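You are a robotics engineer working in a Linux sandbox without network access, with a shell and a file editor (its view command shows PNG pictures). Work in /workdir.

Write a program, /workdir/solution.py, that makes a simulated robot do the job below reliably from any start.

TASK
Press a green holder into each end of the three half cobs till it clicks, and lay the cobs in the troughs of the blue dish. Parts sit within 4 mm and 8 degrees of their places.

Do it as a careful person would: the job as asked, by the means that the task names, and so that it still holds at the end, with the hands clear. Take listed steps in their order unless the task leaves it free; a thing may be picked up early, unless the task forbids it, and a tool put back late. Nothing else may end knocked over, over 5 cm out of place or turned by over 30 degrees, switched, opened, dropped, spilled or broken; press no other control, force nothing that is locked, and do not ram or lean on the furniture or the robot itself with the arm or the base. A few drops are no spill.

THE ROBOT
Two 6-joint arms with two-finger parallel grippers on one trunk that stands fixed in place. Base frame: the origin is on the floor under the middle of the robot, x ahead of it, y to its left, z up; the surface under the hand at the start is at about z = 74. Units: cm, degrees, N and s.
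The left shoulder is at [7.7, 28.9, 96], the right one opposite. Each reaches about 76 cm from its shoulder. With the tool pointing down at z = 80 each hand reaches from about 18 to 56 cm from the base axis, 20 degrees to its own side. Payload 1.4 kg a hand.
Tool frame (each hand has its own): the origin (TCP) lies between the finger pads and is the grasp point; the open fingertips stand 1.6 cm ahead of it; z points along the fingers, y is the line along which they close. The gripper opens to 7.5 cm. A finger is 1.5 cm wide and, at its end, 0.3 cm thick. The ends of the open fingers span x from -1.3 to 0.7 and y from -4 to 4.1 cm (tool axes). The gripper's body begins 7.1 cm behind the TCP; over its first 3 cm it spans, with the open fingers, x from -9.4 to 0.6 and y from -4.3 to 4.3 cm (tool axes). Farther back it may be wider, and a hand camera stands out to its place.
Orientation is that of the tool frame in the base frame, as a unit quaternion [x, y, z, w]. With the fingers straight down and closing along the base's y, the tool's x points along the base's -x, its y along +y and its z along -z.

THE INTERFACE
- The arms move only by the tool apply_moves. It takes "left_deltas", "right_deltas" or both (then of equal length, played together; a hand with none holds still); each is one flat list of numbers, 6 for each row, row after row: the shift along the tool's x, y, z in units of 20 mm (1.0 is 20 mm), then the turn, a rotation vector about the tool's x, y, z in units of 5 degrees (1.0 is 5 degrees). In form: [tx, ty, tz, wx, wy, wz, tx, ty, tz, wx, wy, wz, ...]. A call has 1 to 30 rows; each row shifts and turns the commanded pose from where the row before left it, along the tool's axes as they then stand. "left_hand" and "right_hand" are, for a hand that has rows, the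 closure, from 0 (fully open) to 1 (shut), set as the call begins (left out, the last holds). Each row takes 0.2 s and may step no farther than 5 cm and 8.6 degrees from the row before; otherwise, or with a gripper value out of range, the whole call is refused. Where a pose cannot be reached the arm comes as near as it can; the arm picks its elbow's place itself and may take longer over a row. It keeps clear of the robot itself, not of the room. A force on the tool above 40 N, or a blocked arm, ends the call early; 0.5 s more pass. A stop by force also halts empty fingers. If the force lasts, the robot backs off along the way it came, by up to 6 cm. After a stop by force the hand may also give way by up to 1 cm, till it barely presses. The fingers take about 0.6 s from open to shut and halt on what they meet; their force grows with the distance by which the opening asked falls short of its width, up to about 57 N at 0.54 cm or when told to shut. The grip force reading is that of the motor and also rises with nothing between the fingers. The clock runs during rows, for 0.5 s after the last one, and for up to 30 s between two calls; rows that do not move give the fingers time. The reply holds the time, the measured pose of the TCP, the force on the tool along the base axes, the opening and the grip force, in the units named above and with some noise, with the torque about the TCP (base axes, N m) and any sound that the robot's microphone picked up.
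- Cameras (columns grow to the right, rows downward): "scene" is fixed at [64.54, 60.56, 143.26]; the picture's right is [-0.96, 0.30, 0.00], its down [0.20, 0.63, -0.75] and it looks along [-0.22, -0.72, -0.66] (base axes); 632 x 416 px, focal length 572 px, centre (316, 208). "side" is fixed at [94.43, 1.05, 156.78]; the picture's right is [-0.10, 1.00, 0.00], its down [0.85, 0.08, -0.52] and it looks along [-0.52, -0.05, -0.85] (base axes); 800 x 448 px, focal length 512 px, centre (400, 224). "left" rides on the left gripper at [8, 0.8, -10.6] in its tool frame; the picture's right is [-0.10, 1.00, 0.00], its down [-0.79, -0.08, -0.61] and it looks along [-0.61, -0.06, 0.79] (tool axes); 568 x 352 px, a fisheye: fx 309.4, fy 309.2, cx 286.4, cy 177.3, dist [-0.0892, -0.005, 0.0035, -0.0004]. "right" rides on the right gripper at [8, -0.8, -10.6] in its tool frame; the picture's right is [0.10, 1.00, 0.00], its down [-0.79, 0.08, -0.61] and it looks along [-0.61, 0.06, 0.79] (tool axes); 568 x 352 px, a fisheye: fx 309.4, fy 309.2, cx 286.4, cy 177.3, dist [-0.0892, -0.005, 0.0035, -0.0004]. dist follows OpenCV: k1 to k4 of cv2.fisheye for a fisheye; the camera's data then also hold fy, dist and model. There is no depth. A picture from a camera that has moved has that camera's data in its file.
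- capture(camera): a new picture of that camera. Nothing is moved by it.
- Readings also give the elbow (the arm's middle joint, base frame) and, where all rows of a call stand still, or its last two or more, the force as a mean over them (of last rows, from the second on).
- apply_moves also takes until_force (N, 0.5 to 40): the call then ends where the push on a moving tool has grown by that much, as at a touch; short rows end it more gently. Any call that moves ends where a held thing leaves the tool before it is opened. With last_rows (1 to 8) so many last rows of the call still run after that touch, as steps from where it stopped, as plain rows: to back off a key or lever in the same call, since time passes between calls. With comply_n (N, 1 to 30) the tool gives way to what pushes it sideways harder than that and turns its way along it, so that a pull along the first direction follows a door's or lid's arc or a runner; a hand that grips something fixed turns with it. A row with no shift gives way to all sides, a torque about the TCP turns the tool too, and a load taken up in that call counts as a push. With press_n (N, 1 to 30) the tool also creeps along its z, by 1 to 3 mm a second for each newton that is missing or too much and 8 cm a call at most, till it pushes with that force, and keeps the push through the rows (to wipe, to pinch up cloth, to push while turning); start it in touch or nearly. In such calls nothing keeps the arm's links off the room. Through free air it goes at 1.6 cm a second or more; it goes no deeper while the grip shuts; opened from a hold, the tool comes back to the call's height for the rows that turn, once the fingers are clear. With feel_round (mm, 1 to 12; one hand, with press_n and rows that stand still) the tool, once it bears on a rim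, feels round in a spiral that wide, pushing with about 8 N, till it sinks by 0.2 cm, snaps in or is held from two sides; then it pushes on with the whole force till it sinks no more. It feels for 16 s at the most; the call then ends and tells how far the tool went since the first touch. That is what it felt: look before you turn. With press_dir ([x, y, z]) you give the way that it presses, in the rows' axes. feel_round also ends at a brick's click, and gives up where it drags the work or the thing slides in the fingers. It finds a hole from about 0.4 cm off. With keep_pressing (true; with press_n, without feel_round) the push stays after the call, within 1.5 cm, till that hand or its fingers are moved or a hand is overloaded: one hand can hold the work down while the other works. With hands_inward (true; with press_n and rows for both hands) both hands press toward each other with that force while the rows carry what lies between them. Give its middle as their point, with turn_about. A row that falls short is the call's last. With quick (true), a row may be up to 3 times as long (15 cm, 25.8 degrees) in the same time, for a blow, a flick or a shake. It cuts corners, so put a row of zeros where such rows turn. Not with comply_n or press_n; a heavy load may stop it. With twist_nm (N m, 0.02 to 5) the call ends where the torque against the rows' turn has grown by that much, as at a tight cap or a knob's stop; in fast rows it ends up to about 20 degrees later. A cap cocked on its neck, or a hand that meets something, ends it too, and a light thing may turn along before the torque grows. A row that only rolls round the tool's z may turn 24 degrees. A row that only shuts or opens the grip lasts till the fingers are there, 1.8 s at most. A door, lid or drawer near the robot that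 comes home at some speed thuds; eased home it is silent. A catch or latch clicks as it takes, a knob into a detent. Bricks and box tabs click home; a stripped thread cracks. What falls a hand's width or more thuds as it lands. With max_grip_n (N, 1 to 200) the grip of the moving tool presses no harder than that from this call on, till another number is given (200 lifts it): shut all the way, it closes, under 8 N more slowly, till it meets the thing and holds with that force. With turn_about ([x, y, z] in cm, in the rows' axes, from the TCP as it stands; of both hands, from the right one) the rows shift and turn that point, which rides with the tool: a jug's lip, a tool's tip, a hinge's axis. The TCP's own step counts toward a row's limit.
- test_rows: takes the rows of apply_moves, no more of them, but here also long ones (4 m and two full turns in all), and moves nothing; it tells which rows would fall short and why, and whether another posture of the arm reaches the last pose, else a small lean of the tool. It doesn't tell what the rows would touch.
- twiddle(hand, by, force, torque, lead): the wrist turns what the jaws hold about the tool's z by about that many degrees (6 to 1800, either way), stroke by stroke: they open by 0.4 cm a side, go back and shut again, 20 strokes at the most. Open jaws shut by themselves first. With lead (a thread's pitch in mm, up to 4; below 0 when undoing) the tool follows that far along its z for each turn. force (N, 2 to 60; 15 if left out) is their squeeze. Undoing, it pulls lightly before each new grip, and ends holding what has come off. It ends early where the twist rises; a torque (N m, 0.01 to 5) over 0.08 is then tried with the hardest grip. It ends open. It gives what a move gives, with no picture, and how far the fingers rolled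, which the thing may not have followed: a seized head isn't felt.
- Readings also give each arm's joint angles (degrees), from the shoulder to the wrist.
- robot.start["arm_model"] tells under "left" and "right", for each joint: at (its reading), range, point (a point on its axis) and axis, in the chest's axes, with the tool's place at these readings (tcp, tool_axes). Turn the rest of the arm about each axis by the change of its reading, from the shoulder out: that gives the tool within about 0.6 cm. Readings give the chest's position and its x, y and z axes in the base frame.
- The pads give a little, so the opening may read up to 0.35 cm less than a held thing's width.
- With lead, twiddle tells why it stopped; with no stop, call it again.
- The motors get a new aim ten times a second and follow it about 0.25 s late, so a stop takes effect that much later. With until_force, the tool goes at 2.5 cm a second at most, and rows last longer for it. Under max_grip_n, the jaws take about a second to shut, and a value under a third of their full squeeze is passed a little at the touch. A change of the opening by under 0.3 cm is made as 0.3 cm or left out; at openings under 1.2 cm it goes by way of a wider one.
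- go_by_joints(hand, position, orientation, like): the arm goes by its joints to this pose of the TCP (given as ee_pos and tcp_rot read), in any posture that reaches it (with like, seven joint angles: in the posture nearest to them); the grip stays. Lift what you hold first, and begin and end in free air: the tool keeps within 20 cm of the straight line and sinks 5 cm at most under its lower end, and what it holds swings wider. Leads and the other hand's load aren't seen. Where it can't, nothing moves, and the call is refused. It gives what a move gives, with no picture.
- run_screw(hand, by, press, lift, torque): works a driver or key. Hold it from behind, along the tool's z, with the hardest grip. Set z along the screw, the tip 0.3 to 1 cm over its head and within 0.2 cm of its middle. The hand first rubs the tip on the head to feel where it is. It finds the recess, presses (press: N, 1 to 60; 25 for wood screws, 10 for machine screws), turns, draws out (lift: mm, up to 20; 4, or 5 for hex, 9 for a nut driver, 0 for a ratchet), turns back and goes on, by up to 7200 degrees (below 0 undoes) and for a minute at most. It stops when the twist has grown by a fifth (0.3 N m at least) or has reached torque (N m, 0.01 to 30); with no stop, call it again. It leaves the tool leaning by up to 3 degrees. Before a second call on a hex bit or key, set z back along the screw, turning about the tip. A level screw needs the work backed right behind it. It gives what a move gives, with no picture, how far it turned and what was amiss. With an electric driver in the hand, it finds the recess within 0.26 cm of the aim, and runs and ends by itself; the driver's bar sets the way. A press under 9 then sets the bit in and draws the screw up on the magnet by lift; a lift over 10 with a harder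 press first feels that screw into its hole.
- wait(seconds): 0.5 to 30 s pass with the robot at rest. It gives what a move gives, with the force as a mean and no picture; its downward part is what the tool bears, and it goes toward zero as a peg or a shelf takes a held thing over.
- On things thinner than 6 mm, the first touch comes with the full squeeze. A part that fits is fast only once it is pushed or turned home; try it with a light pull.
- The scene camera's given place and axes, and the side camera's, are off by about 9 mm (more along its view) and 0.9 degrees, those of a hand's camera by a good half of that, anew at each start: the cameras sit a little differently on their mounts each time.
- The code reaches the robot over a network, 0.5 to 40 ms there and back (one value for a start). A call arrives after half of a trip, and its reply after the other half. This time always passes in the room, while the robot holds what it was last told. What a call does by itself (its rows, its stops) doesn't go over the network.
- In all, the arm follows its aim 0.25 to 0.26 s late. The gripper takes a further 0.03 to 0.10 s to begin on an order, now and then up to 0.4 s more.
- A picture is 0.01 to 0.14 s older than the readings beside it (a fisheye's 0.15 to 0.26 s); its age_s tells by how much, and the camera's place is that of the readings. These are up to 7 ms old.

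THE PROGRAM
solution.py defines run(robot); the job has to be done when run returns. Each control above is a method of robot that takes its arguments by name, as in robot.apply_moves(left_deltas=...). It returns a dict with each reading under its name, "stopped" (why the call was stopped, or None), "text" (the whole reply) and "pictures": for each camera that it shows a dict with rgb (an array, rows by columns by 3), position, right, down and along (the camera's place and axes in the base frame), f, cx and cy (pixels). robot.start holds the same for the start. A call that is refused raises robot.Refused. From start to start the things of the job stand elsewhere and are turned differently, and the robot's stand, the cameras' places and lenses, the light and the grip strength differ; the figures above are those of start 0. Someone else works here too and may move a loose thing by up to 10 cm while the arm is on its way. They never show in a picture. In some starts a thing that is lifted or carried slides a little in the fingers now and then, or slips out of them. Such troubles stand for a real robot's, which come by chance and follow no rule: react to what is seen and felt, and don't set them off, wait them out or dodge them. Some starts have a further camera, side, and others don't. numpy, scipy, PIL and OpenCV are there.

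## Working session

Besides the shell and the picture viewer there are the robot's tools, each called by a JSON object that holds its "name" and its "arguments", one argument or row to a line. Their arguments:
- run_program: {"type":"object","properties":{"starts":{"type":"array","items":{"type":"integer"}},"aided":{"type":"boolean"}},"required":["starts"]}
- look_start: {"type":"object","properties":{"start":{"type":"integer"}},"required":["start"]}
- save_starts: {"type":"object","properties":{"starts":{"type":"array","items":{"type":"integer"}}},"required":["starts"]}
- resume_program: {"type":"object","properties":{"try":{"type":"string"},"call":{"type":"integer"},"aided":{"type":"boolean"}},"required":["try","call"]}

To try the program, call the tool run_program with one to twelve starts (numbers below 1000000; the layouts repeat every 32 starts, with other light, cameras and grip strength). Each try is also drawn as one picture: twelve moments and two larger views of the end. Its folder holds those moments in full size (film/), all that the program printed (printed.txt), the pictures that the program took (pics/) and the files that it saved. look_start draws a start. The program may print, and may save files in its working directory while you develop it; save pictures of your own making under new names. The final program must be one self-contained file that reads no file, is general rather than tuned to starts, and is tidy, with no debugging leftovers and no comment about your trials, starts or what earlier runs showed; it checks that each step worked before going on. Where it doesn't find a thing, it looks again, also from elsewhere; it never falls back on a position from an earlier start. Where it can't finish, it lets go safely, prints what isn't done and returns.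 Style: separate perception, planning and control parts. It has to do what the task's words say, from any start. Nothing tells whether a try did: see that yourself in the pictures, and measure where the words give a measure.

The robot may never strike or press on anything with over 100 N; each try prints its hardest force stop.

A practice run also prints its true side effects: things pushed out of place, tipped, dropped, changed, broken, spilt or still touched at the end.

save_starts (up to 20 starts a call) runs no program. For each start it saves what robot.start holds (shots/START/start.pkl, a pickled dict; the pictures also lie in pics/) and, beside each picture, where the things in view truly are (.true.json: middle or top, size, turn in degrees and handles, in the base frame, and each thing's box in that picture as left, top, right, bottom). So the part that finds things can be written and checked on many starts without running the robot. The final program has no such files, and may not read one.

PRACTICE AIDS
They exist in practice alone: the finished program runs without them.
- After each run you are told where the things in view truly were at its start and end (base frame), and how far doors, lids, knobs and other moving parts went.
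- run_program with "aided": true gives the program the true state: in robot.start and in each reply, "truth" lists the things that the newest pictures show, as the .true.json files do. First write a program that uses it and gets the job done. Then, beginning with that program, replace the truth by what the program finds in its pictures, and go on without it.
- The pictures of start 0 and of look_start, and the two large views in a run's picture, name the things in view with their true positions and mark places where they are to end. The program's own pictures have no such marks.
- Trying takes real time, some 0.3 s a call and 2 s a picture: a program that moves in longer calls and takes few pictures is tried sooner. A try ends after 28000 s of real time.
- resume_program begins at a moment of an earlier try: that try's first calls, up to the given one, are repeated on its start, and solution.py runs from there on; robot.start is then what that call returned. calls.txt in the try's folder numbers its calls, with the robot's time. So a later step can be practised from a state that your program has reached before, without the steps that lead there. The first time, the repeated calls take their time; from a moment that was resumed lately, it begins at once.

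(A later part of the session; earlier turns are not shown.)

```bash
cd /workdir && sed -n 42,174p runs/019_start15/log.txt | cut -c1-200 | grep -v "^   held\|attach" | sed -n 1,100p
```

```text
159 t271 take L h15[41. -2.] slant13/open4.0/sc2.5
   lying 161 holder m0.95 v5.07  true-est [-0.34 -0.15  0.13] 
169 t287 press R L
169 t287 set_aside L
Trouble: no room to put the holder down
169 t287 recover
173 t287 press R L
   ! 197 heard: snap
   push 0:-0.37(0.6,0.3) 0:-0.06(0.1,0.1) 0:0.23(-0.2,-0.0) 0:0.53(-0.4,-0.1) 0:0.55(-0.4,-0.1) 0:0.57(-0.4,-0.1) 0:0.58(-0.4,-0.1) 2:1.05(-0.3,-0.1) 4:1.48(-0.3,0.0) 6:1.79(-0.4,0.0) 8:1.89(-0.4,-0.1
202 t338 lay R
   lying 206 dish m0.94   true-est [-0.32 -0.13 -0.03] 
   lying 220 cob m1.00   true-est [-0.32 -0.06 -0.04] misfit 0.12 1.3
221 t362 take L c13[67. 17.] slant40/open6.6/sc-2.1
   lying 222 cob m0.99   true-est [ 0.28 -0.29  0.04] 
233 t380 carry L
   lying 243 cob m0.99   true-est [-0.36 -0.03  0.05] 
244 t396 hunt
   things c11[59. -6.] c12[ 33. -11.] h16[ 44. -18.]v3.5 h17[74. 11.]v6.9 h18[69. -0.]v7.6 h19[ 54. -22.]v1.7 c13[42. -5.] d10[60. -6.] missing []
248 t396 rake h18[69. -0.]
248 t396 rake h17[74. 11.]
   lying 250 holder m0.93 v7.14  true-est [ 0.44  0.09 -0.01] 
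   lying 259 holder m0.98 v7.31  true-est [-0.28 -0.18 -0.  ] 
260 t420 rake h18[69. -0.]
260 t420 take L h17[62. 13.] slant0/open3.6/sc0.4
   lying 262 holder m1.00 v7.31  true-est [-0.06 -0.41 -0.  ] 
272 t442 carry L
   lying 282 holder m1.00 v7.34  true-est [-0.44 -0.08 -0.  ] 
283 t457 rake h18[69. -0.]
283 t457 take R h16[ 44. -18.] slant0/open3.6/sc3.0
   lying 284 holder m0.95 v4.00  true-est [-0.4  -0.1  -0.01] 
292 t471 carry R
   lying 302 holder m0.95 v4.19  true-est [-0.5  -0.02  0.  ] 
303 t487 rake h18[69. -0.]
303 t487 take R c12[ 33. -11.] slant22/open6.6/sc3.2
   lying 304 cob m0.90   true-est [-0.37 -0.06 -0.04] 
311 t500 take L h17[44.  3.] slant20/open4.0/sc3.2
   lying 312 holder m1.00 v7.24  true-est [-0.53 -0.04 -0.02] 
319 t512 press R L
   ! 339 heard: snap
   push 0:-0.87(-0.0,0.6) 0:-0.64(0.1,0.3) 0:-0.28(-0.1,0.3) 0:-0.01(0.1,0.0) 0:0.17(0.0,-0.1) 0:0.23(-0.0,-0.2) 0:0.27(-0.1,-0.2) 2:0.42 4:1.00(-0.2,0.0) 6:1.24(-0.2,0.1) 8:1.34(-0.2,0.1) 10:1.39(-0.
344 t549 hunt
   things c11[59. -6.] c12[ 36. -12.] h16[ 44. -17.]v4.5 h18[69. -0.]v8.6 h19[ 54. -22.]v2.0 c13[42. -5.] d10[60. -6.] missing []
348 t549 take L h16[ 44. -17.] slant34/open4.0/sc1.7
Trouble: the left arm did not get to where it was sent
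350 t556 recover
354 t556 take L h16[ 44. -17.] slant34/open4.0/sc1.8
   lying 355 holder m1.00 v4.78  true-est [-0.41 -0.03  0.01] 
362 t567 press R L
   ! 384 heard: snap
   push 0:-1.02(0.1,0.1) 0:-0.73(0.1,0.2) 0:-0.42(0.1,0.2) 0:-0.15(-0.2,0.0) 0:0.21(0.2,-0.1) 0:0.27(0.1,-0.0) 0:0.35(0.1,-0.1) 2:0.71 4:1.28(0.0,0.2) 6:1.56(-0.0,0.2) 8:1.63(-0.0,0.2) 10:1.64(-0.1,0.
389 t610 hunt
   things c11[59. -6.] c12[ 38. -13.] h18[69. -0.]v9.8 h19[ 54. -22.]v2.0 c13[42. -5.] d10[60. -6.] missing []
393 t610 lay R
   lying 397 dish m0.90   true-est [-0.3  -0.16 -0.05] 
   lying 406 cob m1.00   true-est [-0.21  0.02 -0.26] misfit 0.10 1.8
407 t626 rake h18[69. -0.]
407 t626 take R h19[ 54. -22.] slant-12/open3.6/sc2.7
   lying 408 holder m0.98 v2.17  true-est [-0.39 -0.17 -0.02] 
415 t640 carry R
   lying 423 holder m0.98 v2.37  true-est [-0.39 -0.05 -0.  ] 
424 t652 rake h18[69. -0.]
424 t652 rake h18[69. -0.]
424 t652 take R c13[42. -5.] slant15/open6.6/sc3.2
   lying 426 cob m1.00   true-est [-0.3  -0.    0.05] 
433 t668 take L h19[ 38. -15.] slant27/open4.0/sc3.2
   lying 435 holder m1.00 v2.53  true-est [-0.58  0.07 -0.  ] 
444 t690 press R L
   ! 465 heard: snap
   push 0:-0.81(-0.0,0.4) 0:-0.53(0.1,0.2) 0:-0.13(-0.0,0.1) 0:0.16(-0.1,0.0) 0:0.35(0.0,-0.0) 0:0.35(-0.0,-0.1) 0:0.39(-0.0,-0.1) 2:0.52 4:1.17 6:1.35(-0.1,0.2) 8:1.39(-0.1,0.2) 10:1.47(-0.2,0.1) 12:
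470 t733 rake h18[69. -0.]
470 t733 set_aside R
470 t733 carry R
   lying 480 cob m0.99   true-est [-0.33  0.09  0.05] 
481 t751 rake h18[69. -0.]
481 t751 rake h18[69. -0.]
481 t751 rake h18[69. -0.]
481 t751 review
487 t756 hunt
   things c11[59. -6.] c12[55. -1.] d10[59. -6.] c13[ 41. -11.] h18[69. -0.]v1.3 missing []
491 t756 rake h18[69. -0.]
491 t756 rake h18[69. -0.]
491 t756 rake h18[69. -0.]
491 t756 review
497 t761 hunt
   things c11[59. -6.] c12[55. -1.] d10[59. -6.] c13[ 41. -11.] h18[69. -0.]v1.2 missing []
501 t761 rake h18[69. -0.]
501 t761 rake h18[69. -0.]
501 t761 rake h18[69. -0.]
501 t761 review
507 t766 hunt
   things c11[59. -6.] c12[55. -1.] d10[59. -6.] c13[ 41. -11.] h18[69. -0.]v1.2 missing []
511 t766 rake h18[69. -0.]
511 t766 rake h18[69. -0.]
511 t766 rake h18[69. -0.]
511 t766 review
Not done: a cob has 1 of its 2 holders and lies 16.2 cm off a trough
```

```bash
cd /workdir && cat parts/p3_plan.py
```

```text
# ======================================================================================
# Planning: grips, places, meetings of the hands and the ways between them
# ======================================================================================

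HOVER = 5.0             # height above a grip or a place from which the hand comes straight down
STANDOFF = 6.0          # how far out of its seat a holder starts, and the open hand ends
ROOMY = 1.2             # gap kept on the way
JOINT_LEVERS = np.array([45, 45, 35, 22, 18, 12])
PRESS_FORCE = 27.0
SERVO_LAG_LIMIT = .46   # a joint that lags its aim by much more counts as blocked
VIEW_ABOVE_FINGERS = 12 * DEG
LOOK_FLOOR = TABLE + 9
PIN_AXIS_ROLLS = (np.pi / 2, -np.pi / 2)
RAKE_HOVER = 3.0
RAKE_CONTACTS = np.array([(-.75, .6, -.5), (-.4, .5, .2), (-.1, .4, .85), (.1, .3, 1.4)])     # on a shut finger's back


class Grips:
    """Ways to grip a lying thing: tool poses in its frame, with the opening to come in with.

    A row holds: the side of the tool (along its x) to which the thing's +x points, how far the
    fingers slant toward that +x, where along the axis they grip, how far the hand leans round
    the axis, a half turn of the thing or none, the opening, and a penalty.
    """

    def __init__(self, rows, depth):
        self.rows, self.depth = rows, depth
        side, self.slant, self.along, lean, turned, self.opening, penalty = rows.T
        self.penalty = penalty - penalty.min(initial=np.inf)
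        slant, lean = self.slant * DEG, lean * DEG
        down_x, down_z = -side * np.sin(slant), np.cos(slant)
        deep = depth - np.abs(np.sin(lean)) * self.opening / 2
        back = (deep - .485 * np.abs(down_x)) / (.5 * down_x + down_z)
        self.tools = (rot(Z, turned * np.pi) @ shift(self.along) @ rot(X, lean) @ rot(Y, -slant)
                      @ rot(Z, np.pi * (side > 0)) @ rot(Y, np.pi) @ shift(back / 2 - TIP[X], 0, back - TIP[Z]))

    def only(self, mask):
        return Grips(self.rows[mask], self.depth)


def grip_rows(side, slants, best, alongs, leans, turns, openings):
    rows = grid([side], slants, alongs, leans, turns, openings)
    penalty = (abs(rows[:, 1] - best) / 25 + abs(rows[:, 2] - alongs[0]) + abs(rows[:, 3]) / 10
               + (openings[0] - rows[:, 5]) / 2)
    return np.c_[rows, penalty]


# For pressing, the pin points away from the hand's camera, which then sees the hole just beyond it.
PRESS_GRIPS = Grips(grip_rows(-1, (13, 20, 27, 34, 40), 23, (-.3,), (0,), (0,), (4, 2.9)), .65)
COB_GRIPS = Grips(grip_rows(-1, (0, 8, 15, 22, 30), 12, (0,), (0,), (0, 1), (6.6, 5.6)), 1.1)
LAYING_GRIPS = Grips(grip_rows(-1, (0, 8, 15, 22, 30, 36, 42), 12, (0, -1.2, -2.4, -3.5), (0,), (0, 1), (6.6, 5.6)), 1.1)
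CARRY_GRIPS = {
    HOLDER: Grips(np.concatenate([grip_rows(side, (-42, -35, -25, -12, 0, 12, 25, 35, 42), 0, (0, -.9, .9),
                                            (0, -12, 12, -22, 22), (0,), (3.6, 2.7)) for side in (-1, 1)]), .65),
    COB: Grips(grip_rows(-1, (-30, -15, 0, 15, 30, 40), 10, (0, -2, 2), (0, -12, 12), (0, 1), (6.6, 5.6)), 1.5)}


@dataclass
class Grip:
    tool: np.ndarray
    opening: float
    slant: float
    score: float


@dataclass
class Rake:
    """A stroke of the shut fingers, laid over the far edge of a holder."""
    arm: Arm
    tool: np.ndarray
    pull: np.ndarray
    lane: list      # the bodies that hand and holder sweep


@dataclass
class Meeting:
    """Where the cob is held for a press, and the seat of the holder in the cob's frame."""
    cob: np.ndarray
    seat: np.ndarray


class Planner:
    def __init__(self, scene):
        self.scene = scene
        self.random = np.random.default_rng(0)
        self.looks = {arm: [rest(arm)] for arm in scene.arms}
        self.lanes = []     # bodies that things are not to be put into: the lanes kept for raking,
        self.shunned = []   # and places where putting something down has failed

    # ---- what is free

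    def obstacles(self, ignore=()):
        lying = [thing for thing in self.scene.things if thing.arm is None and thing not in ignore]
        return TORSO + self.scene.fixtures + [body for thing in lying for body in thing.bodies()]

    def reach_of(self, arm, joints=None, opening=None, loaded=True):
        """The bodies of an arm and of what it carries."""
        bodies = arm.bodies(joints, opening)
        if loaded and arm.load:
            bodies += arm.load.bodies(arm.tool(joints) @ arm.load.pose.value)
        return bodies

    def gaps(self, balls, obstacles):
        """Least gap from the obstacles, the table, what may lie beside the parts and the room beyond."""
        height = balls[..., Z] - balls[..., 3] - TABLE
        beside = np.maximum(height - 3, 3.5 - self.scene.outside(balls, self.scene.patch))
        room = -self.scene.outside(balls, self.scene.fence) - balls[..., 3]
        return np.minimum(np.minimum(np.minimum(height, beside), room).min(-1), clearance(balls, obstacles))

    def rate(self, arm, tools, openings, obstacles, lift=HOVER, leeway=False):
        """Score for coming straight down to each tool pose; -inf where that cannot be done."""
        joints = arm.solve(shift(z=np.array([0, lift / 2, lift]))[:, None] @ tools)
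        slack = arm.slack(joints).min(0)
        score = np.full(len(tools), -np.inf)
        able = np.flatnonzero(slack > (0 if leeway else 3 * DEG))
        if able.size:
            gap = self.gaps(balls_of(arm.bodies(joints[:, able], openings[able])), obstacles).min(0) + .1 * leeway
            score[able] = np.where(gap > .08, np.minimum(slack[able] / DEG, 18) / 9 + 4 * np.minimum(gap, .3), -np.inf)
        return score

    # ---- grips and places

    def grips(self, arm, thing, grips, place=None):
        """The grips by which the arm can take a thing, or leave it at a place, best first."""
        place = thing.place() if place is None else place
        tools = upright(place) @ grips.tools
        score = self.rate(arm, tools, grips.opening, self.obstacles([thing])) - grips.penalty
        return [Grip(grips.tools[k], grips.opening[k], grips.slant[k], score[k])
                for k in np.argsort(-score) if np.isfinite(score[k])]

    def laying_grips(self, arm, cob, grips, trough):
        """Those of the cob grips with which the arm can also lay the cob in the trough."""
        opening = np.full(len(grips.tools), release_opening(cob))
        return grips.only(np.isfinite(self.rate(arm, shift(z=.35) @ trough @ grips.tools, opening, self.obstacles([cob]))
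                                      .reshape(-1, 2, 2).max(1, keepdims=True).repeat(2, 1).ravel()))

    def best_place(self, arm, places, bonus=0):
        """The place, of several, at which the arm can best leave what it holds."""
        if not len(places):
            return None
        tools = shift(z=.35) @ places @ inverse(arm.load.pose.value)
        score = self.rate(arm, tools, np.full(len(tools), release_opening(arm.load)), self.obstacles()) + bonus
        return places[np.argmax(score)] if np.isfinite(score.max()) else None

    def free_spots(self, thing):
        """Poses on the table among the parts at which a thing would lie free, and their gaps."""
        spots = self.scene.patch_points(2.0)
        turns = np.arange(24) * 15 * DEG
        poses = (shift(*spots.T, TABLE + thing.kind.half_size[Z])[:, None] @ rot(Z, turns)).reshape(-1, 4, 4)
        balls = balls_of(thing.bodies(poses))
        gap = clearance(balls, self.obstacles([thing]) + self.lanes + self.shunned)
        free = (gap > 1.5) & (self.scene.outside(balls, self.scene.patch).max(-1) < -1)
        return poses[free], gap[free]

    def staging(self, thing, giver, tools, taker, wanted):
        """A free spot to which the giver, by one of its tool poses, can bring a thing for the taker.

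        Returns the index of the tool pose and the spot, or None.
        """
        spots, gap = self.free_spots(thing)
        if not len(spots) or not len(tools) or not len(wanted.tools):
            return None
        ease = lambda arm, poses: np.minimum(arm.slack(arm.solve(spots[:, None] @ poses)) / DEG, 20) / 9
        wide = wanted.only(wanted.opening == wanted.opening.max())
        giving = ease(giver, tools) - .15 * np.arange(len(tools))
        distance = np.linalg.norm(spots[:, :2, 3] - thing.place()[:2, 3], axis=1)
        score = (ease(taker, wide.tools) - wide.penalty).max(1) + giving.max(1) + gap / 3 - distance / 40
        opening = np.array([release_opening(thing)])
        for k in np.argsort(-score)[:240:3]:
            for j in np.argsort(-giving[k])[:3]:
                tool = shift(z=.15) @ spots[k] @ tools[j]
                if np.isfinite(self.rate(giver, tool[None], opening, self.obstacles([thing]))[0]):
                    taken = self.grips(taker, thing, wanted, spots[k])
                    if taken and taken[0].score > 1:
                        return j, spots[k]
        return None

    def relay(self, thing, taker, wanted, givers):
        """(arm, grip, spot): a move of the thing after which the taker can grip it as wanted, or is nearer to that."""
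        carry = CARRY_GRIPS[thing.kind]
        options = [(arm, self.grips(arm, thing, carry)) for arm in givers]
        options = sorted([option for option in options if option[1]], key=lambda option: -option[1][0].score)
        for second_hand in (False, True):
            for giver, grips in options:
                grips = list({(grip.slant, grip.tool[0, 0] > 0): grip for grip in grips[::-1]}.values())
                grips.sort(key=lambda grip: -grip.score)
                tools = np.array([grip.tool for grip in grips[:8]])
                goal = (giver, carry.only(carry.penalty < .5)) if second_hand else (taker, wanted)
                found = None if second_hand and grips[0].score > 2 else self.staging(thing, giver, tools, *goal)
                if found:
                    return giver, grips[found[0]], found[1]
        return None

    def beyond_grip(self):
        """The holders that no arm can pick up, nearest first."""
        arms = self.scene.arms
        far = [holder for holder in self.scene.loose(HOLDER)
               if not any(self.grips(arm, holder, CARRY_GRIPS[HOLDER]) for arm in arms)]
        return sorted(far, key=lambda holder: 10 * holder.failures
                      + min(np.linalg.norm((holder.place() - arm.root.value)[:3, 3]) for arm in arms))

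    def rake(self, holder, arms, ignore=()):
        """The best stroke that draws a holder nearer; None if there is none."""
        obstacles = self.obstacles([holder, *ignore])
        place = holder.place()
        best, best_score = None, -np.inf
        for arm, swerve in itertools.product(arms, (0, -15, 15, -30, 30, -45, 45)):
            way = (place - arm.root.value)[:2, 3]
            azimuth = np.arctan2(way[Y], way[X]) + swerve * DEG
            tools, penalty = raking_tools(place, azimuth)
            score = self.rate(arm, tools, np.zeros(len(tools)), obstacles, RAKE_HOVER) - penalty
            lane = []
            for length in np.arange(0, 13, 2):
                pull = shift(*-length * rot(Z, azimuth)[:3, X])
                tools, score, penalty = (values[np.isfinite(score)] for values in (tools, score, penalty))
                balls = balls_of(holder.bodies(pull @ place))
                room = clearance(balls, obstacles)
                if not len(tools) or length and (room < .4 or self.scene.outside(balls, self.scene.patch).max() > 1):
                    break
                hands = balls_of(arm.bodies(arm.solve(pull @ tools), np.zeros(len(tools))))
                gap = clearance(hands, obstacles)
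                rating = self.rate(arm, pull @ tools, np.zeros(len(tools)), obstacles, RAKE_HOVER) - penalty
                score = np.where(gap > .6, np.minimum(score, rating + np.minimum(gap, 2) - 2), -np.inf)
                total = score.max() + min(room, 2.5) + length * np.cos(swerve * DEG) / 2.5 - abs(swerve) / 30
                lane.append(pull)
                if length >= 4 and total > best_score:
                    best, best_score = (arm, tools[np.argmax(score)], list(lane)), total
        if best is None:
            return None
        arm, tool, lane = best
        swept = [body for pull in lane[::-2] for body in holder.bodies(pull @ place) + arm.bodies(arm.solve(pull @ tool), 0)]
        return Rake(arm, tool, lane[-1][:3, 3], swept)

    def blockers(self, holders):
        """Keeps lanes for raking the holders, and returns the things that lie in these."""
        movable = self.scene.loose(HOLDER) + self.scene.loose(COB)
        rakes = [self.rake(holder, self.scene.arms, movable) for holder in holders]
        self.lanes = [body for rake in rakes if rake for body in rake.lane]
        return [thing for thing in movable if thing not in holders and clearance(balls_of(thing.bodies()), self.lanes) < 1]

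    # ---- the order of the work

    def ready_holders(self, arm):
        """(holder, grip) pairs that the arm can take for pressing, those most in the way of the dish first."""
        dish = inverse(self.scene.dish.place())
        pairs = [(holder, self.grips(arm, holder, PRESS_GRIPS)) for holder in self.scene.loose(HOLDER)]
        pairs = [(holder, grips[0]) for holder, grips in pairs if grips]
        return sorted(pairs, key=lambda pair: abs((dish @ pair[0].place())[X, 3]) / 8 - pair[1].score
                      + 2 * pair[0].failures)

    def jobs(self):
        """(arm, cob, grips) for the cobs that are not done, cheapest first.

        The grips suit a free trough where that can be had; if not, the cob is gripped anew once it has its holders.
        """
        scene = self.scene
        cobs = [cob for cob in scene.loose(COB) if not scene.is_done(cob)]
        ready = {scene.other(arm): len(self.ready_holders(arm)) + 2 * bool(arm.load) for arm in scene.arms}
        options = []
        for cob in cobs:
            family = LAYING_GRIPS if len(cob.holders) == 2 else COB_GRIPS
            ways = [(arm, family, 3) for arm in scene.arms if family is COB_GRIPS]
            for trough in scene.free_troughs(cob):
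                usable = {arm: self.laying_grips(arm, cob, family, trough) for arm in scene.arms}
                usable = {arm: grips for arm, grips in usable.items() if len(grips.tools)}
                ways += [(arm, grips, .6 * len(usable) + abs(grips.along).min() / 4) for arm, grips in usable.items()]
            for arm, grips, cost in ways:
                direct = self.grips(arm, cob, grips)
                cost += (max(0, 2 - len(cob.holders) - ready[arm]) - 2 * len(cob.holders)
                         + (-direct[0].score / 10 if direct else 1.5) + cob.failures / 2)
                options.append((cost, arm, cob, grips))
        return [option[1:] for option in sorted(options, key=lambda option: option[0])]

    # ---- where the hands meet

    def meeting(self, cob_arm, pin_arm, ends, rolls=PIN_AXIS_ROLLS):
        """Where the hands can bring holder and cob together and press hardest; (end, Meeting) or None."""
        cob, holder = cob_arm.load, pin_arm.load
        seats = [(end, mouth(end) @ SEATED @ rot(X, roll)) for end in ends for roll in rolls]
        spots = self.scene.patch_points(2.0)
        count = 12000
        obstacles = self.obstacles()
        found = []
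        for end, seat in seats:
            places = shift(*spots[self.random.integers(len(spots), size=count)].T,
                           self.random.uniform(TABLE + 6, TABLE + 24, count))
            places[:, :3, :3] = Rotation.random(count, random_state=self.random).as_matrix()
            for spread in (1, .5, 0):
                score, pairs = self.rate_meetings(cob_arm, pin_arm, places, seat, obstacles)
                order = np.argsort(-score)[:40]
                places, score, pairs = places[order], score[order], pairs[:, order]
                if spread:
                    steps = self.random.normal(size=(40 * 40, 6)) * spread * np.array([2.5] * 3 + [10 * DEG] * 3)
                    moved = shift(*steps[:, :3].T)
                    moved[:, :3, :3] = Rotation.from_rotvec(steps[:, 3:]).as_matrix()
                    places = np.r_[places, np.repeat(places, 40, 0) @ moved]
            found += [(value, end, Meeting(place, seat), pairs[:, k])
                      for k, (value, place) in enumerate(zip(score, places)) if np.isfinite(value)]
        for _, end, meeting, (holding, seated, apart) in sorted(found, key=lambda entry: -entry[0]):
            way = np.linspace(seated, apart, 3)
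            hand = balls_of(pin_arm.bodies(way, 3.5))
            if clearance(hand, cob_arm.bodies(holding)).min() > .9:
                return end, meeting
        return None

    def rate_meetings(self, cob_arm, pin_arm, places, seat, obstacles):
        """Scores of cob poses for a press, and the joints: cob arm, pin arm seated and pin arm apart."""
        in_hand = inverse(pin_arm.load.pose.value)
        seats = places @ seat
        joints = np.array([cob_arm.solve(places @ inverse(cob_arm.load.pose.value)), pin_arm.solve(seats @ in_hand),
                           pin_arm.solve(seats @ shift(-STANDOFF) @ in_hand)])
        arms = (cob_arm, pin_arm, pin_arm)
        slack = np.min([arm.slack(angles) for arm, angles in zip(arms, joints)], 0)
        able = np.flatnonzero((slack > 5 * DEG) & (self.scene.outside(places[:, :3, 3], self.scene.patch) < -2))
        score = np.full(len(places), -np.inf)
        slack, lag = slack[able], np.zeros(len(able))
        for arm, angles, push in ((cob_arm, joints[0, able], -PRESS_FORCE), (pin_arm, joints[1, able], PRESS_FORCE)):
            give = joint_torques(arm.frames(angles), seats[able, :3, 3], push * seats[able, :3, X]) / STIFFNESS
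            slack = np.minimum(slack, arm.slack(angles + give * (1 + FLEX_SHARE)) + 4 * DEG)
            lag = np.maximum(lag, np.abs(give).max(-1))
        travel = sum(self.distance(joints[k, able], arms[k].joints()) for k in (0, 2))
        score[able] = (np.minimum(slack / DEG, 20) / 8 - 25 * np.maximum(lag - SERVO_LAG_LIMIT, 0) - 2 * lag
                       - travel / 80 - (places[able, Z, 3] - TABLE) / 8)
        score[able[slack < 6 * DEG]] = -np.inf
        keep = np.argsort(-score)[:250]
        keep = keep[np.isfinite(score[keep])]
        balls = [balls_of(self.reach_of(arm, angles[keep])) for arm, angles in zip(arms, joints)]
        gap = np.min([self.gaps(some, obstacles) for some in balls], 0)
        thick = [some[:, :sum(len(solid.balls) for _, solid in cob_arm.links)] for some in balls[:2]]
        between = np.linalg.norm(thick[0][:, :, None, :3] - thick[1][:, None, :, :3], axis=-1)
        between = (between - thick[0][:, :, None, 3] - thick[1][:, None, :, 3]).min((1, 2), initial=FAR)
        gap = np.minimum(gap - .5, between)
        result = np.full(len(places), -np.inf)
        result[keep] = score[keep] + np.minimum(gap, 2.5) - 20 * (gap < 1)
        return np.where(result > -15, result, -np.inf), joints

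    # ---- looking

    def view(self, arm, target):
        """A posture from which the arm's camera sees a point, unlike those of its last looks; or None."""
        count = 4000
        azimuth, tilt, roll, distance = self.random.uniform((-np.pi, 5 * DEG, -np.pi, 24), (np.pi, 60 * DEG, np.pi, 58),
                                                            (count, 4)).T
        cameras = (shift(*target) @ rot(Z, azimuth) @ rot(Y, np.pi - tilt) @ rot(Z, roll) @ shift(z=-distance)
                   @ rot(X, -VIEW_ABOVE_FINGERS))
        joints = arm.solve(cameras @ inverse(self.scene.cameras[arm.name].value))
        novelty = np.linalg.norm(joints[:, None, 3:] - np.array(self.looks[arm][-8:])[:, 3:], axis=-1).min(1)
        score = 4 * np.minimum(novelty, .7) - distance / 8 - tilt - self.distance(joints, arm.joints()) / 40
        able = np.flatnonzero((arm.slack(joints) > 8 * DEG) & (abs(joints[:, 5]) < 80 * DEG))
        able = able[np.argsort(-score[able])[:300]]
        other = self.reach_of(self.scene.other(arm))
        balls = balls_of(self.reach_of(arm, joints[able]))
        roomy = (self.gaps(balls, self.obstacles() + other) > 2.5) & ((balls[..., Z] - balls[..., 3]).min(-1) > LOOK_FLOOR)
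        for k in able[roomy]:
            if not hidden(cameras[k, :3, 3], np.array([target]), other, 2).any():
                self.looks[arm].append(joints[k])
                return joints[k]
        return None

    # ---- ways

    @staticmethod
    def distance(first, second):
        return np.linalg.norm((first - second) * JOINT_LEVERS, axis=-1)

    def route(self, arm, goal):
        """Corners, in joint angles, of a free way to the goal; None if none is found."""
        start = arm.joints()
        obstacles = self.obstacles() + self.reach_of(self.scene.other(arm))
        gaps = lambda joints: self.gaps(balls_of(self.reach_of(arm, joints)), obstacles)
        ends = np.array([start, goal])
        end_gaps = gaps(ends)
        if end_gaps[1] < 0:
            return None

        def free(joints):
            allowed = (end_gaps - .15 + .08 * self.distance(joints[:, None], ends)).min(1)
            return gaps(joints) > np.minimum(ROOMY, allowed)

        def passable(first, second):
            return free(np.linspace(first, second, int(self.distance(first, second) / 1.2) + 2)).all()

        if passable(start, goal):
            return ends
        lifted = arm.solve(shift(z=np.array([2, 5, 9]))[:, None] @ arm.tool(ends)).reshape(-1, 6)
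        for spread in (8, 16, 30):
            along = np.clip(self.random.uniform(-.2, 1.2, (300, 1)), 0, 1)
            scatter = self.random.normal(size=(300, 6)) * self.random.uniform(.2, 1, (300, 1)) * spread / JOINT_LEVERS
            nodes = np.r_[lifted, start + along * (goal - start) + scatter]
            nodes = np.r_[ends, nodes[(arm.slack(nodes) > 2 * DEG) & free(nodes)][:90]]
            cost = self.distance(nodes[:, None], nodes) ** 1.1
            proven = set()
            for _ in range(250):
                before = dijkstra(cost, indices=1, return_predecessors=True)[1]
                if before[0] < 0:
                    break
                way = [0]
                while way[-1] != 1:
                    way.append(before[way[-1]])
                for a, b in zip(way, way[1:]):
                    if (a, b) not in proven and not passable(nodes[a], nodes[b]):
                        cost[a, b] = cost[b, a] = 0
                        break
                    proven.add((a, b))
                else:
                    return nodes[way]
        return None

    def waiting_places(self, arm, needed):
        """Postures, nearest first, in which the arm keeps well clear of the bodies that the other arm needs."""
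        spots = self.scene.patch_points(6.0)
        way = spots - arm.root.value[:2, 3]
        facing = rot(Z, np.arctan2(way[:, Y], way[:, X])) @ rot(Y, 165 * DEG)
        joints = arm.solve(np.concatenate([shift(*spots.T, TABLE + height) @ facing for height in (10, 17)]))
        joints = joints[arm.slack(joints) > 5 * DEG]
        over_floor = np.r_[np.zeros(len(joints)), np.ones(3)]
        joints = np.r_[joints, [rest(arm, swing) for swing in (0, 25, 50)]]
        balls = balls_of(self.reach_of(arm, joints))
        gap = clearance(balls, needed)
        cost = self.distance(joints, arm.joints()) - 25 * gap + over_floor * (200 if arm.load else -20)
        free = (gap > 2) & (self.gaps(balls, self.obstacles()) > ROOMY)
        return [joints[k] for k in np.argsort(cost) if free[k]]


def upright(place):
    """The pose of a lying thing, rolled about its axis till its y is level."""
    axis = place[:3, X]
    return shift(*place[:3, 3]) @ rot(Z, heading(place)) @ rot(Y, -np.arcsin(np.clip(axis[Z], -1, 1)))


def raking_tools(place, azimuth):
    """Tool poses, pointing along an azimuth, with a finger's back on the far top edge of a holder; and penalties."""
    out = rot(Z, azimuth)[:3, X]
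    edge = min(np.array(HOLDER.half_size[:2]) / (abs(out @ upright(place)[:3, :2]) + 1e-6)) - .15
    tilt, roll, contact = grid(np.arange(30, 67, 4), (-105, -90, 90, 105), range(len(RAKE_CONTACTS) + 1)).T
    turns = rot(Z, azimuth) @ rot(Y, np.pi - tilt * DEG) @ rot(Z, roll * DEG)
    points = RAKE_CONTACTS[np.minimum(contact, len(RAKE_CONTACTS) - 1).astype(int)]
    points[:, Y] *= -np.sign(turns[:, Z, Y])
    on_top = contact == len(RAKE_CONTACTS)
    touched = place[:3, 3] + np.where(on_top, .3, edge)[:, None] * out + (HOLDER.half_size[Z] - .1) * UP
    return shift(*touched.T) @ turns @ shift(*-points.T), tilt / 20 + (abs(roll) - 90) / 25 + .2 * contact ** 2 + 3 * on_top


def release_opening(thing):
    return 2 * thing.kind.half_size[Y] + 1.1


def rest(arm, swing=0):
    """A posture drawn in, high up in front of the arm's own shoulder, or swung outward by some degrees."""
    return np.radians([swing * arm.side, -10, 108, 62, 0, 0])
```

```bash
cd /workdir && sed -n 1,27p runs/019_start15/log.txt | cut -c1-220; ls runs/019_start15/film | head -20; sed -n 1,140p parts/p1_model.py
```

```text
1 t0 survey
   things d10[60. -6.] c11[50.  9.] c12[ 33. -11.] h14[44. -9.]v3.3 h15[67.  9.]v3.0 h16[ 44. -18.]v1.2 h17[74. 11.]v2.4 h18[73. -1.]v2.2 h19[ 54. -22.]v1.1 missing ['cob']
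35 t57 hunt
   things d10[60. -6.] c11[50.  9.] c12[ 33. -11.] h14[44. -9.]v4.6 h15[67.  9.]v3.5 h16[ 44. -18.]v1.8 h17[74. 11.]v3.2 h18[73. -1.]v3.1 h19[ 54. -22.]v1.1 c13[67. 17.] missing []
39 t57 take L h15[67.  9.] slant-42/open3.6/sc-1.4
   lying 40 holder m0.81 v3.67  true-est [ 0.17  0.04 -0.01] 
   attach [0.3  1.65] t-42.3
48 t85 carry L
   lying 61 holder m0.74 v3.81  true-est [-0.23  0.13  0.2 ] 
62 t105 rake h18[73. -1.]
   lying 64 holder m1.00 v3.36  true-est [-0.23 -0.23  0.  ] 
   lying 73 holder m1.00 v3.45  true-est [-0.15 -0.1  -0.  ] 
74 t129 take R c11[50.  9.] slant30/open6.6/sc2.6
   lying 76 cob m0.92   true-est [-0.24 -0.11 -0.05] 
   attach [-0.52  0.29] t30.0
   held 85 cob m0.61 w4.46 [-0.56  0.32] t30.3  true-est [-0.38 -0.15 -0.05] hole [1.9 3.4]
86 t152 carry R
   held 87 cob m0.63 w4.46 [-0.57  0.35] t30.5  true-est [-0.32 -0.26  0.01] hole [-3.   3.1]
   lying 95 cob m0.99   true-est [-0.36 -0.14  0.05] 
96 t165 rake h17[74. 11.]
96 t165 take R h14[43. -9.] slant0/open3.6/sc3.0
   lying 97 holder m0.98 v5.04  true-est [-0.25 -0.04 -0.01] 
   attach [-0.22  0.97] t0.0
104 t183 carry R
   lying 112 holder m0.95 v5.01  true-est [-0.36  0.09 -0.  ] 
113 t198 rake h17[74. 11.]
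113 t198 take R c11[ 50. -17.] slant30/open6.6/sc3.2
00_0s.png
01_51s.png
02_89s.png
03_152s.png
04_215s.png
05_321s.png
06_419s.png
07_557s.png
08_615s.png
09_756s.png
10_761s.png
11_771s.png
"""Press a holder into each end of three half cobs and lay the cobs in the troughs of the dish.

One hand holds a cob while the other presses the holders in.  Every picture refines the places
of the things together with the true geometry of the arms, so that both hands work in one frame.
The parts are: models, perception, planning and control.  Units: cm, radians, N.
"""
import itertools
from dataclasses import dataclass

import cv2
import numpy as np
from scipy.sparse.csgraph import dijkstra
from scipy.spatial import ConvexHull
from scipy.spatial.transform import Rotation

DEG = np.pi / 180
X, Y, Z = 0, 1, 2
UP = np.array([0, 0, 1.0])


class Trouble(Exception):
    """A step did not work out; the job looks again and goes on from what it finds."""


# ======================================================================================
# Models: geometry, the things of the job and the robot
# ======================================================================================

def rot(axis, angle):
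    """Pose(s) that turn about a coordinate axis."""
    angle = np.asarray(angle, float)
    out = np.broadcast_to(np.eye(4), angle.shape + (4, 4)).copy()
    i, j = (axis + 1) % 3, (axis + 2) % 3
    out[..., i, i] = out[..., j, j] = np.cos(angle)
    out[..., j, i] = np.sin(angle)
    out[..., i, j] = -np.sin(angle)
    return out


def shift(x=0.0, y=0.0, z=0.0):
    """Pose(s) that only translate."""
    offset = np.stack(np.broadcast_arrays(x, y, z), -1)
    out = np.broadcast_to(np.eye(4), offset.shape[:-1] + (4, 4)).copy()
    out[..., :3, 3] = offset
    return out


def inverse(pose):
    out = pose.copy()
    out[..., :3, :3] = np.swapaxes(pose[..., :3, :3], -1, -2)
    out[..., :3, 3:] = -out[..., :3, :3] @ pose[..., :3, 3:]
    return out


def transform(pose, points):
    """Points (n, 3), or balls (n, 4) with their radius last, carried by pose(s)."""
    moved = points[..., :3] @ np.swapaxes(pose[..., :3, :3], -1, -2) + pose[..., None, :3, 3]
    rest = np.broadcast_to(points[..., 3:], moved.shape[:-1] + (points.shape[-1] - 3,))
    return np.concatenate([moved, rest], -1)


def from_step(step):
    """The pose given by a translation and a rotation vector."""
    out = shift(*step[:3])
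    out[:3, :3] = Rotation.from_rotvec(step[3:]).as_matrix()
    return out


def to_step(pose):
    return np.r_[pose[:3, 3], Rotation.from_matrix(pose[:3, :3]).as_rotvec()]


def adjoint(pose):
    """Maps a small step in a pose's own axes to a twist in the base frame."""
    turn = pose[:3, :3]
    return np.block([[turn, np.cross(pose[:3, 3], turn.T).T], [np.zeros((3, 3)), turn]])


def unit(vector):
    return vector / (np.linalg.norm(vector, axis=-1, keepdims=True) + 1e-12)


def heading(pose):
    return np.arctan2(pose[..., 1, 0], pose[..., 0, 0])


def grid(*axes):
    """All combinations of the given values, one to a row."""
    return np.array(list(itertools.product(*axes)), float)


FACES = unit(np.array([d for d in grid(*[(-1, 0, 1)] * 3) if d.any()] + [(0, 1, .2), (0, -1, .2)]))
FAR = 4.0


class Solid:
    """A convex body round some balls (x, y, z, radius), bounded by planes of fixed directions."""

    def __init__(self, balls):
        self.balls = np.array(balls, float)
        centres, radii = self.balls[:, :3], self.balls[:, 3:]
        self.bounds = (centres @ FACES.T + radii).max(0)
        self.low, self.high = (centres - radii).min(0), (centres + radii).max(0)


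def box(xs, ys, zs):
    return Solid(grid(xs, ys, zs, [0]))


def clearance(balls, bodies):
    """Least gap (up to FAR) of each set of balls (..., n, 4) from some (solid, pose) pairs."""
    flat = balls.reshape(-1, 4)
    gaps = np.full(len(flat), FAR)
    for solid, pose in bodies:
        local = (flat[:, :3] - pose[:3, 3]) @ pose[:3, :3]
        out = np.maximum(local - solid.high, solid.low - local)
        near = np.flatnonzero(np.maximum(np.maximum(out[:, 0], out[:, 1]), out[:, 2]) - flat[:, 3] < gaps)
        exact = (local[near] @ FACES.T - solid.bounds).max(1) - flat[near, 3]
        gaps[near] = np.minimum(gaps[near], exact)
    return gaps.reshape(balls.shape[:-1]).min(-1)


def hidden(eye, points, bodies, margin):
    """Which points lie behind one of the bodies, grown by a margin, as seen from the eye."""
    covered = np.zeros(len(points), bool)
    rays = points - eye
    aims = unit(rays)
    for solid, pose in bodies:
        centre = pose[:3, :3] @ (solid.low + solid.high) / 2 + pose[:3, 3] - eye
        size = np.linalg.norm(solid.high - solid.low) / 2 + 2 * margin
        near = np.flatnonzero(centre @ centre - np.maximum(aims @ centre, 0) ** 2 < size ** 2)
        normals = FACES @ pose[:3, :3].T
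        room = solid.bounds + margin - normals @ (eye - pose[:3, 3])
        if near.size and room.min() < 0:
            rate = rays[near] @ normals.T + 1e-12
            enter = np.where(rate < 0, room / rate, 0).max(1)
            leave = np.where(rate > 0, room / rate, 1).min(1)
            covered[near] |= enter < np.minimum(leave, 1)
    return covered
```

View /workdir/runs/019_start15/film/11_771s.png

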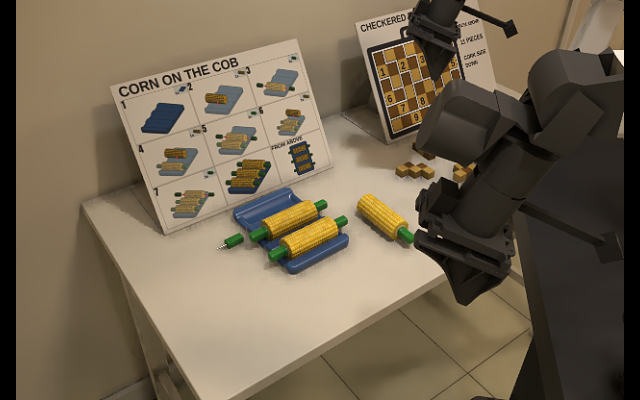

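```bash
cd /workdir && sed -n 140,357p parts/p1_model.py
```

```text
def lathe(profile, sides, squareness=2):
    """Points on a round or rounded-square bar along x, from (x, radius) pairs."""
    angle = np.arange(sides) * 2 * np.pi / sides
    section = np.c_[np.cos(angle), np.sin(angle)]
    section /= np.linalg.norm(section, squareness, axis=1, keepdims=True)
    return np.concatenate([np.c_[np.full(sides, x), radius * section] for x, radius in profile])


def slab(profile, half_size, corner):
    """Points on a plate with round corners, from (z, inset) pairs."""
    angle = np.radians(grid((0, 90, 180, 270), np.linspace(1, 89, 5)).sum(1))
    way = np.c_[np.cos(angle), np.sin(angle)]
    return np.concatenate([np.c_[np.sign(way) * (np.array(half_size) - corner) + way * (corner - inset),
                                 np.full(len(way), z)] for z, inset in profile])


@dataclass(eq=False)
class Kind:
    """A sort of thing.  Its frame lies in the middle of its coloured body, x along its axis."""
    name: str
    count: int
    weight: float
    half_size: tuple
    outline: np.ndarray
    solids: list


TABLE = 74.0
PIN_TIP = 4.0           # ahead of the middle of a holder's handle
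PIN_DEPTH = 2.15        # of a seated pin in the cob
COB = Kind('cob', 3, 1.7, (5.5, 2.25, 2.25),
           lathe([(-5.43, 2.14), (-5.2, 2.21), (5.2, 2.21), (5.43, 2.14)], 32),
           [Solid([(x, 0, 0, 2.25) for x in (-3.2, -1.1, 1.1, 3.2)]
                  + [(*point, .5) for point in lathe([(-5, 1.75), (5, 1.75)], 8)])])
HOLDER = Kind('holder', 6, .1, (1.75, .9, .9),
              lathe([(-1.77, .68), (-1.57, .86), (1.6, .88), (1.71, .83)], 24, 3.3),
              [Solid(grid((-1.3, 0, 1.25), (-.4, .4), (-.4, .4), [.5])),
               Solid([(x, 0, 0, .2) for x in (2.2, 3, PIN_TIP - .2)])])
DISH = Kind('dish', 1, 0, (7.2, 10.8, 1.05),
            slab([(-.7, .38), (0, .12), (.7, .07), (1.05, .39)], (7.2, 10.77), 1.42),
            [box((-7.2, 7.2), (-10.8, 10.8), (-1.05, .75))])
TROUGH_PITCH = 6.55
TROUGHS = [shift(0, k * TROUGH_PITCH, 1.95) for k in (-1, 0, 1)]
SEATED = shift(PIN_DEPTH - PIN_TIP)     # a seated holder, from the mouth of its hole


def mouth(end):
    """Pose, in a cob's frame, of the hole in the end -1 or +1; its x points inward."""
    return rot(Z, np.pi * (end > 0)) @ shift(-COB.half_size[X])


FULL_OPENING = 7.5
TIP = np.array([.13, 0, 1.55])
FINGER_ROWS = [(1.4, -.2, .47, .15, 2), (.6, -.9, .4, .22, 3), (-.4, -1.8, .3, .32, 3), (-1.8, -3, .17, .45, 4),
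               (-3.5, -4.4, 0, .62, 4), (-5.1, -5.8, -.3, .9, 4), (-6.7, -8.2, -.6, 1.2, 4)]


def finger(side, rows):
    """A stretch of a shut finger, from rows of balls (z, first x, last x, radius, count)."""
    return Solid([(x, side * r, z, r) for z, first, last, r, n in rows for x in np.linspace(first, last, n)])


FINGERS = [(side, finger(side, rows)) for side in (-1, 1) for rows in (FINGER_ROWS[:5], FINGER_ROWS[4:])]
TORSO = [(box(*sides), np.eye(4)) for sides in (((-6, 18), (-44, 44), (81, 86)), ((-8, 8), (-10, 10), (0, 160)),
                                                ((0, 12), (25, 35), (86, 99)), ((0, 12), (-35, -25), (86, 99)))]

UPPER_ARM, FOREARM, WRIST_LINK, TOOL = 26.4, np.array([-6, 0, 24.5]), 7.4, np.array([4.4, 0, 16.63])
ELBOW_STRAIGHT = np.arctan2(-FOREARM[X], FOREARM[Z])
JOINT_AXES = (Z, Y, Y, Y, X, Z)
JOINT_OFFSETS = [shift(), shift(2), shift(z=UPPER_ARM), shift(*FOREARM), shift(z=WRIST_LINK), shift()]
JOINT_LOW = np.array([-140 * DEG, -88 * DEG, ELBOW_STRAIGHT + 8 * DEG, -88 * DEG, -88 * DEG, -118 * DEG])
JOINT_HIGH = np.radians([140, 118, 170, 88, 88, 118])
STIFFNESS = np.array([80, 80, 80, 10, 10, 10]) * 100.0      # servos, N cm per radian
FLEX_SHARE = .06                                            # what the links add to a servo's give, unread
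WEIGHTS = [(1, (0, 0, 13.2), 9.8), (2, (-3, 0, 12.2), 11.8), (4, (0, 0, 0), 3.9), (6, (-3.5, 0, -10), 7.8)]
SAG = np.radians([0, .05, -.04, .6, .95, .5]) / 100         # unread bend per N cm of the arm's own weight


def link_frames(root, joints):
    """The frames that follow each joint, and last the tool's."""
    frames = [root]
    for k, (offset, axis) in enumerate(zip(JOINT_OFFSETS, JOINT_AXES)):
        frames.append(frames[-1] @ offset @ rot(axis, joints[..., k]))
    return frames[1:] + [frames[-1] @ shift(*TOOL)]


def joint_twists(frames):
    """Base-frame twist (..., 6, joint) that turning each joint gives to what lies beyond it."""
    axes = np.stack([frame[..., :3, axis] for frame, axis in zip(frames, JOINT_AXES)], -1)
    points = np.stack([frame[..., :3, 3] for frame in frames[:6]], -1)
    return np.concatenate([np.cross(points, axes, axis=-2), axes], -2)


def joint_torques(frames, point, force):
    """Torques about the joints of a force at a point of the hand."""
    wrench = np.concatenate(np.broadcast_arrays(force, np.cross(point, force)), -1)
    return (wrench[..., None] * joint_twists(frames)).sum(-2)


def solve_joints(root, tool):
    """Joint angles for tool pose(s).  Out of reach, the elbow comes out beyond its range."""
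    local = inverse(root) @ tool
    wrist = local[..., :3, 3] - local[..., :3, :3] @ TOOL
    azimuth = np.arctan2(wrist[..., Y], wrist[..., X])
    turn = rot(Z, -azimuth) @ local
    pitch = np.arctan2(turn[..., 0, 2], turn[..., 2, 2]) % (2 * np.pi)
    out = np.hypot(wrist[..., X], wrist[..., Y]) - JOINT_OFFSETS[1][X, 3] - WRIST_LINK * np.sin(pitch)
    up = wrist[..., Z] - WRIST_LINK * np.cos(pitch)
    forearm = np.linalg.norm(FOREARM)
    cosine = (out ** 2 + up ** 2 - UPPER_ARM ** 2 - forearm ** 2) / (2 * UPPER_ARM * forearm)
    bend = np.where(cosine <= 1, np.arccos(np.clip(cosine, -1, 1)), -np.sqrt(np.abs(cosine - 1)))
    shoulder = np.arctan2(out, up) - np.arctan2(forearm * np.sin(bend), UPPER_ARM + forearm * np.cos(bend))
    elbow = bend + ELBOW_STRAIGHT
    return np.stack([azimuth, shoulder, elbow, pitch - shoulder - elbow, -np.arcsin(np.clip(turn[..., 1, 2], -1, 1)),
                     np.arctan2(turn[..., 1, 0], turn[..., 1, 1])], -1)


class Unknown:
    """Six numbers that the pictures refine: a pose, or one angle for each joint."""

    def __init__(self, value, slot):
        self.value = value
        self.slot = slice(6 * slot, 6 * slot + 6)

    def changed(self, step):
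        return self.value + step if self.value.ndim == 1 else self.value @ from_step(step)


class Arm:
    """What is known of one arm.  'Joints' are true angles, 'readings' those that its motors report."""

    def __init__(self, name, root, zero, play):
        self.name = name
        self.side = 1 if name == 'left' else -1
        self.nominal_root = shift(6, 30 * self.side, 96)
        self.root, self.zero, self.play = root, zero, play
        self.readings = np.zeros(6)
        self.opening = FULL_OPENING
        self.load = None
        self.links = [
            (1, Solid([(0, 0, z, 4.5) for z in np.linspace(14, UPPER_ARM, 3)])),
            (2, Solid([(-6, 0, z, 4.3) for z in np.linspace(0, FOREARM[Z], 5)])),
            (3, Solid([(0, 0, 0, 4.2), (-6.2, 0, WRIST_LINK, 4)])),
            (6, Solid([(-4.4, 0, z, 3.5) for z in (-11.5, -14, -17)] + [(-8, 0, -11.5, 1.8)])),
            (6, Solid(grid((-7.9, -4.4, -.9), (-2.8, 0, 2.8), [-8.6], [1.7]))),
            (6, Solid([(x, .085 * x * self.side, -11.2, .9) for x in (1, 2.7, 4.4, 6.1)])),
            (6, Solid([(8.7, .85 * self.side, -11.5, 1.9)]))]

    def error(self, angles):
        """True less read joint angles in a posture."""
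        frames = link_frames(self.nominal_root, angles)
        torque = sum(joint_torques(frames, transform(frames[k], np.array([at]))[..., 0, :], -weight * UP)
                     * (np.arange(6) <= k) for k, at, weight in WEIGHTS)
        return self.zero.value + self.play.value + SAG * torque

    def joints(self):
        return self.readings + self.error(self.readings)

    def frames(self, joints=None):
        return link_frames(self.root.value, self.joints() if joints is None else joints)

    def tool(self, joints=None):
        return self.frames(joints)[-1]

    def solve(self, tool):
        return solve_joints(self.root.value, tool)

    def holds(self):
        """Whether the fingers stand as wide as the load is."""
        return -.5 < self.opening - 2 * self.load.kind.half_size[Y] < .6

    def slack(self, joints):
        """How far the tightest joint is from the end of its range; a nearly straight elbow has little to give."""
        angles = joints - self.zero.value
        bend = angles[..., 2] - ELBOW_STRAIGHT
        stretch = .56 * (bend * abs(bend) - (JOINT_LOW[2] - ELBOW_STRAIGHT) ** 2)
        return np.minimum(np.minimum(angles - JOINT_LOW, JOINT_HIGH - angles).min(-1), stretch)

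    def bodies(self, joints=None, opening=None):
        """The arm and its fingers as (solid, pose) pairs."""
        frames = self.frames(joints)
        half = np.asarray(self.opening if opening is None else opening) / 2
        return ([(solid, frames[k]) for k, solid in self.links]
                + [(solid, frames[-1] @ shift(y=side * half)) for side, solid in FINGERS])


class Thing:
    """A dish, cob or holder; its pose is in the base frame, or in the tool frame of the arm that holds it."""

    def __init__(self, kind, pose):
        self.kind, self.pose = kind, pose
        self.arm = None
        self.holders = {}       # of a cob: end -> pose of the holder that sits in it
        self.pin_votes = 0.0    # of a holder: evidence that the pin lies along +x
        self.pin_looks = 0      # of a holder: extra looks taken to tell that
        self.misses = 0         # pictures in a row that did not show it in its place
        self.match = 0.0        # share of its outline that the last picture confirmed
        self.failures = 0       # steps with it that went wrong
        self.layings = 0        # of a cob: how often it was laid in a trough

    def place(self):
        return self.pose.value if self.arm is None else self.arm.tool() @ self.pose.value

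    def parts(self):
        return [(self.kind, np.eye(4))] + [(HOLDER, local) for local in self.holders.values()]

    def bodies(self, place=None):
        place = self.place() if place is None else place
        return [(solid, place @ local) for kind, local in self.parts() for solid in kind.solids]


def balls_of(bodies):
    """The balls (..., n, 4) of (solid, pose) pairs whose poses may be stacked alike."""
    return np.concatenate([transform(pose, solid.balls) for solid, pose in bodies], -2)
```

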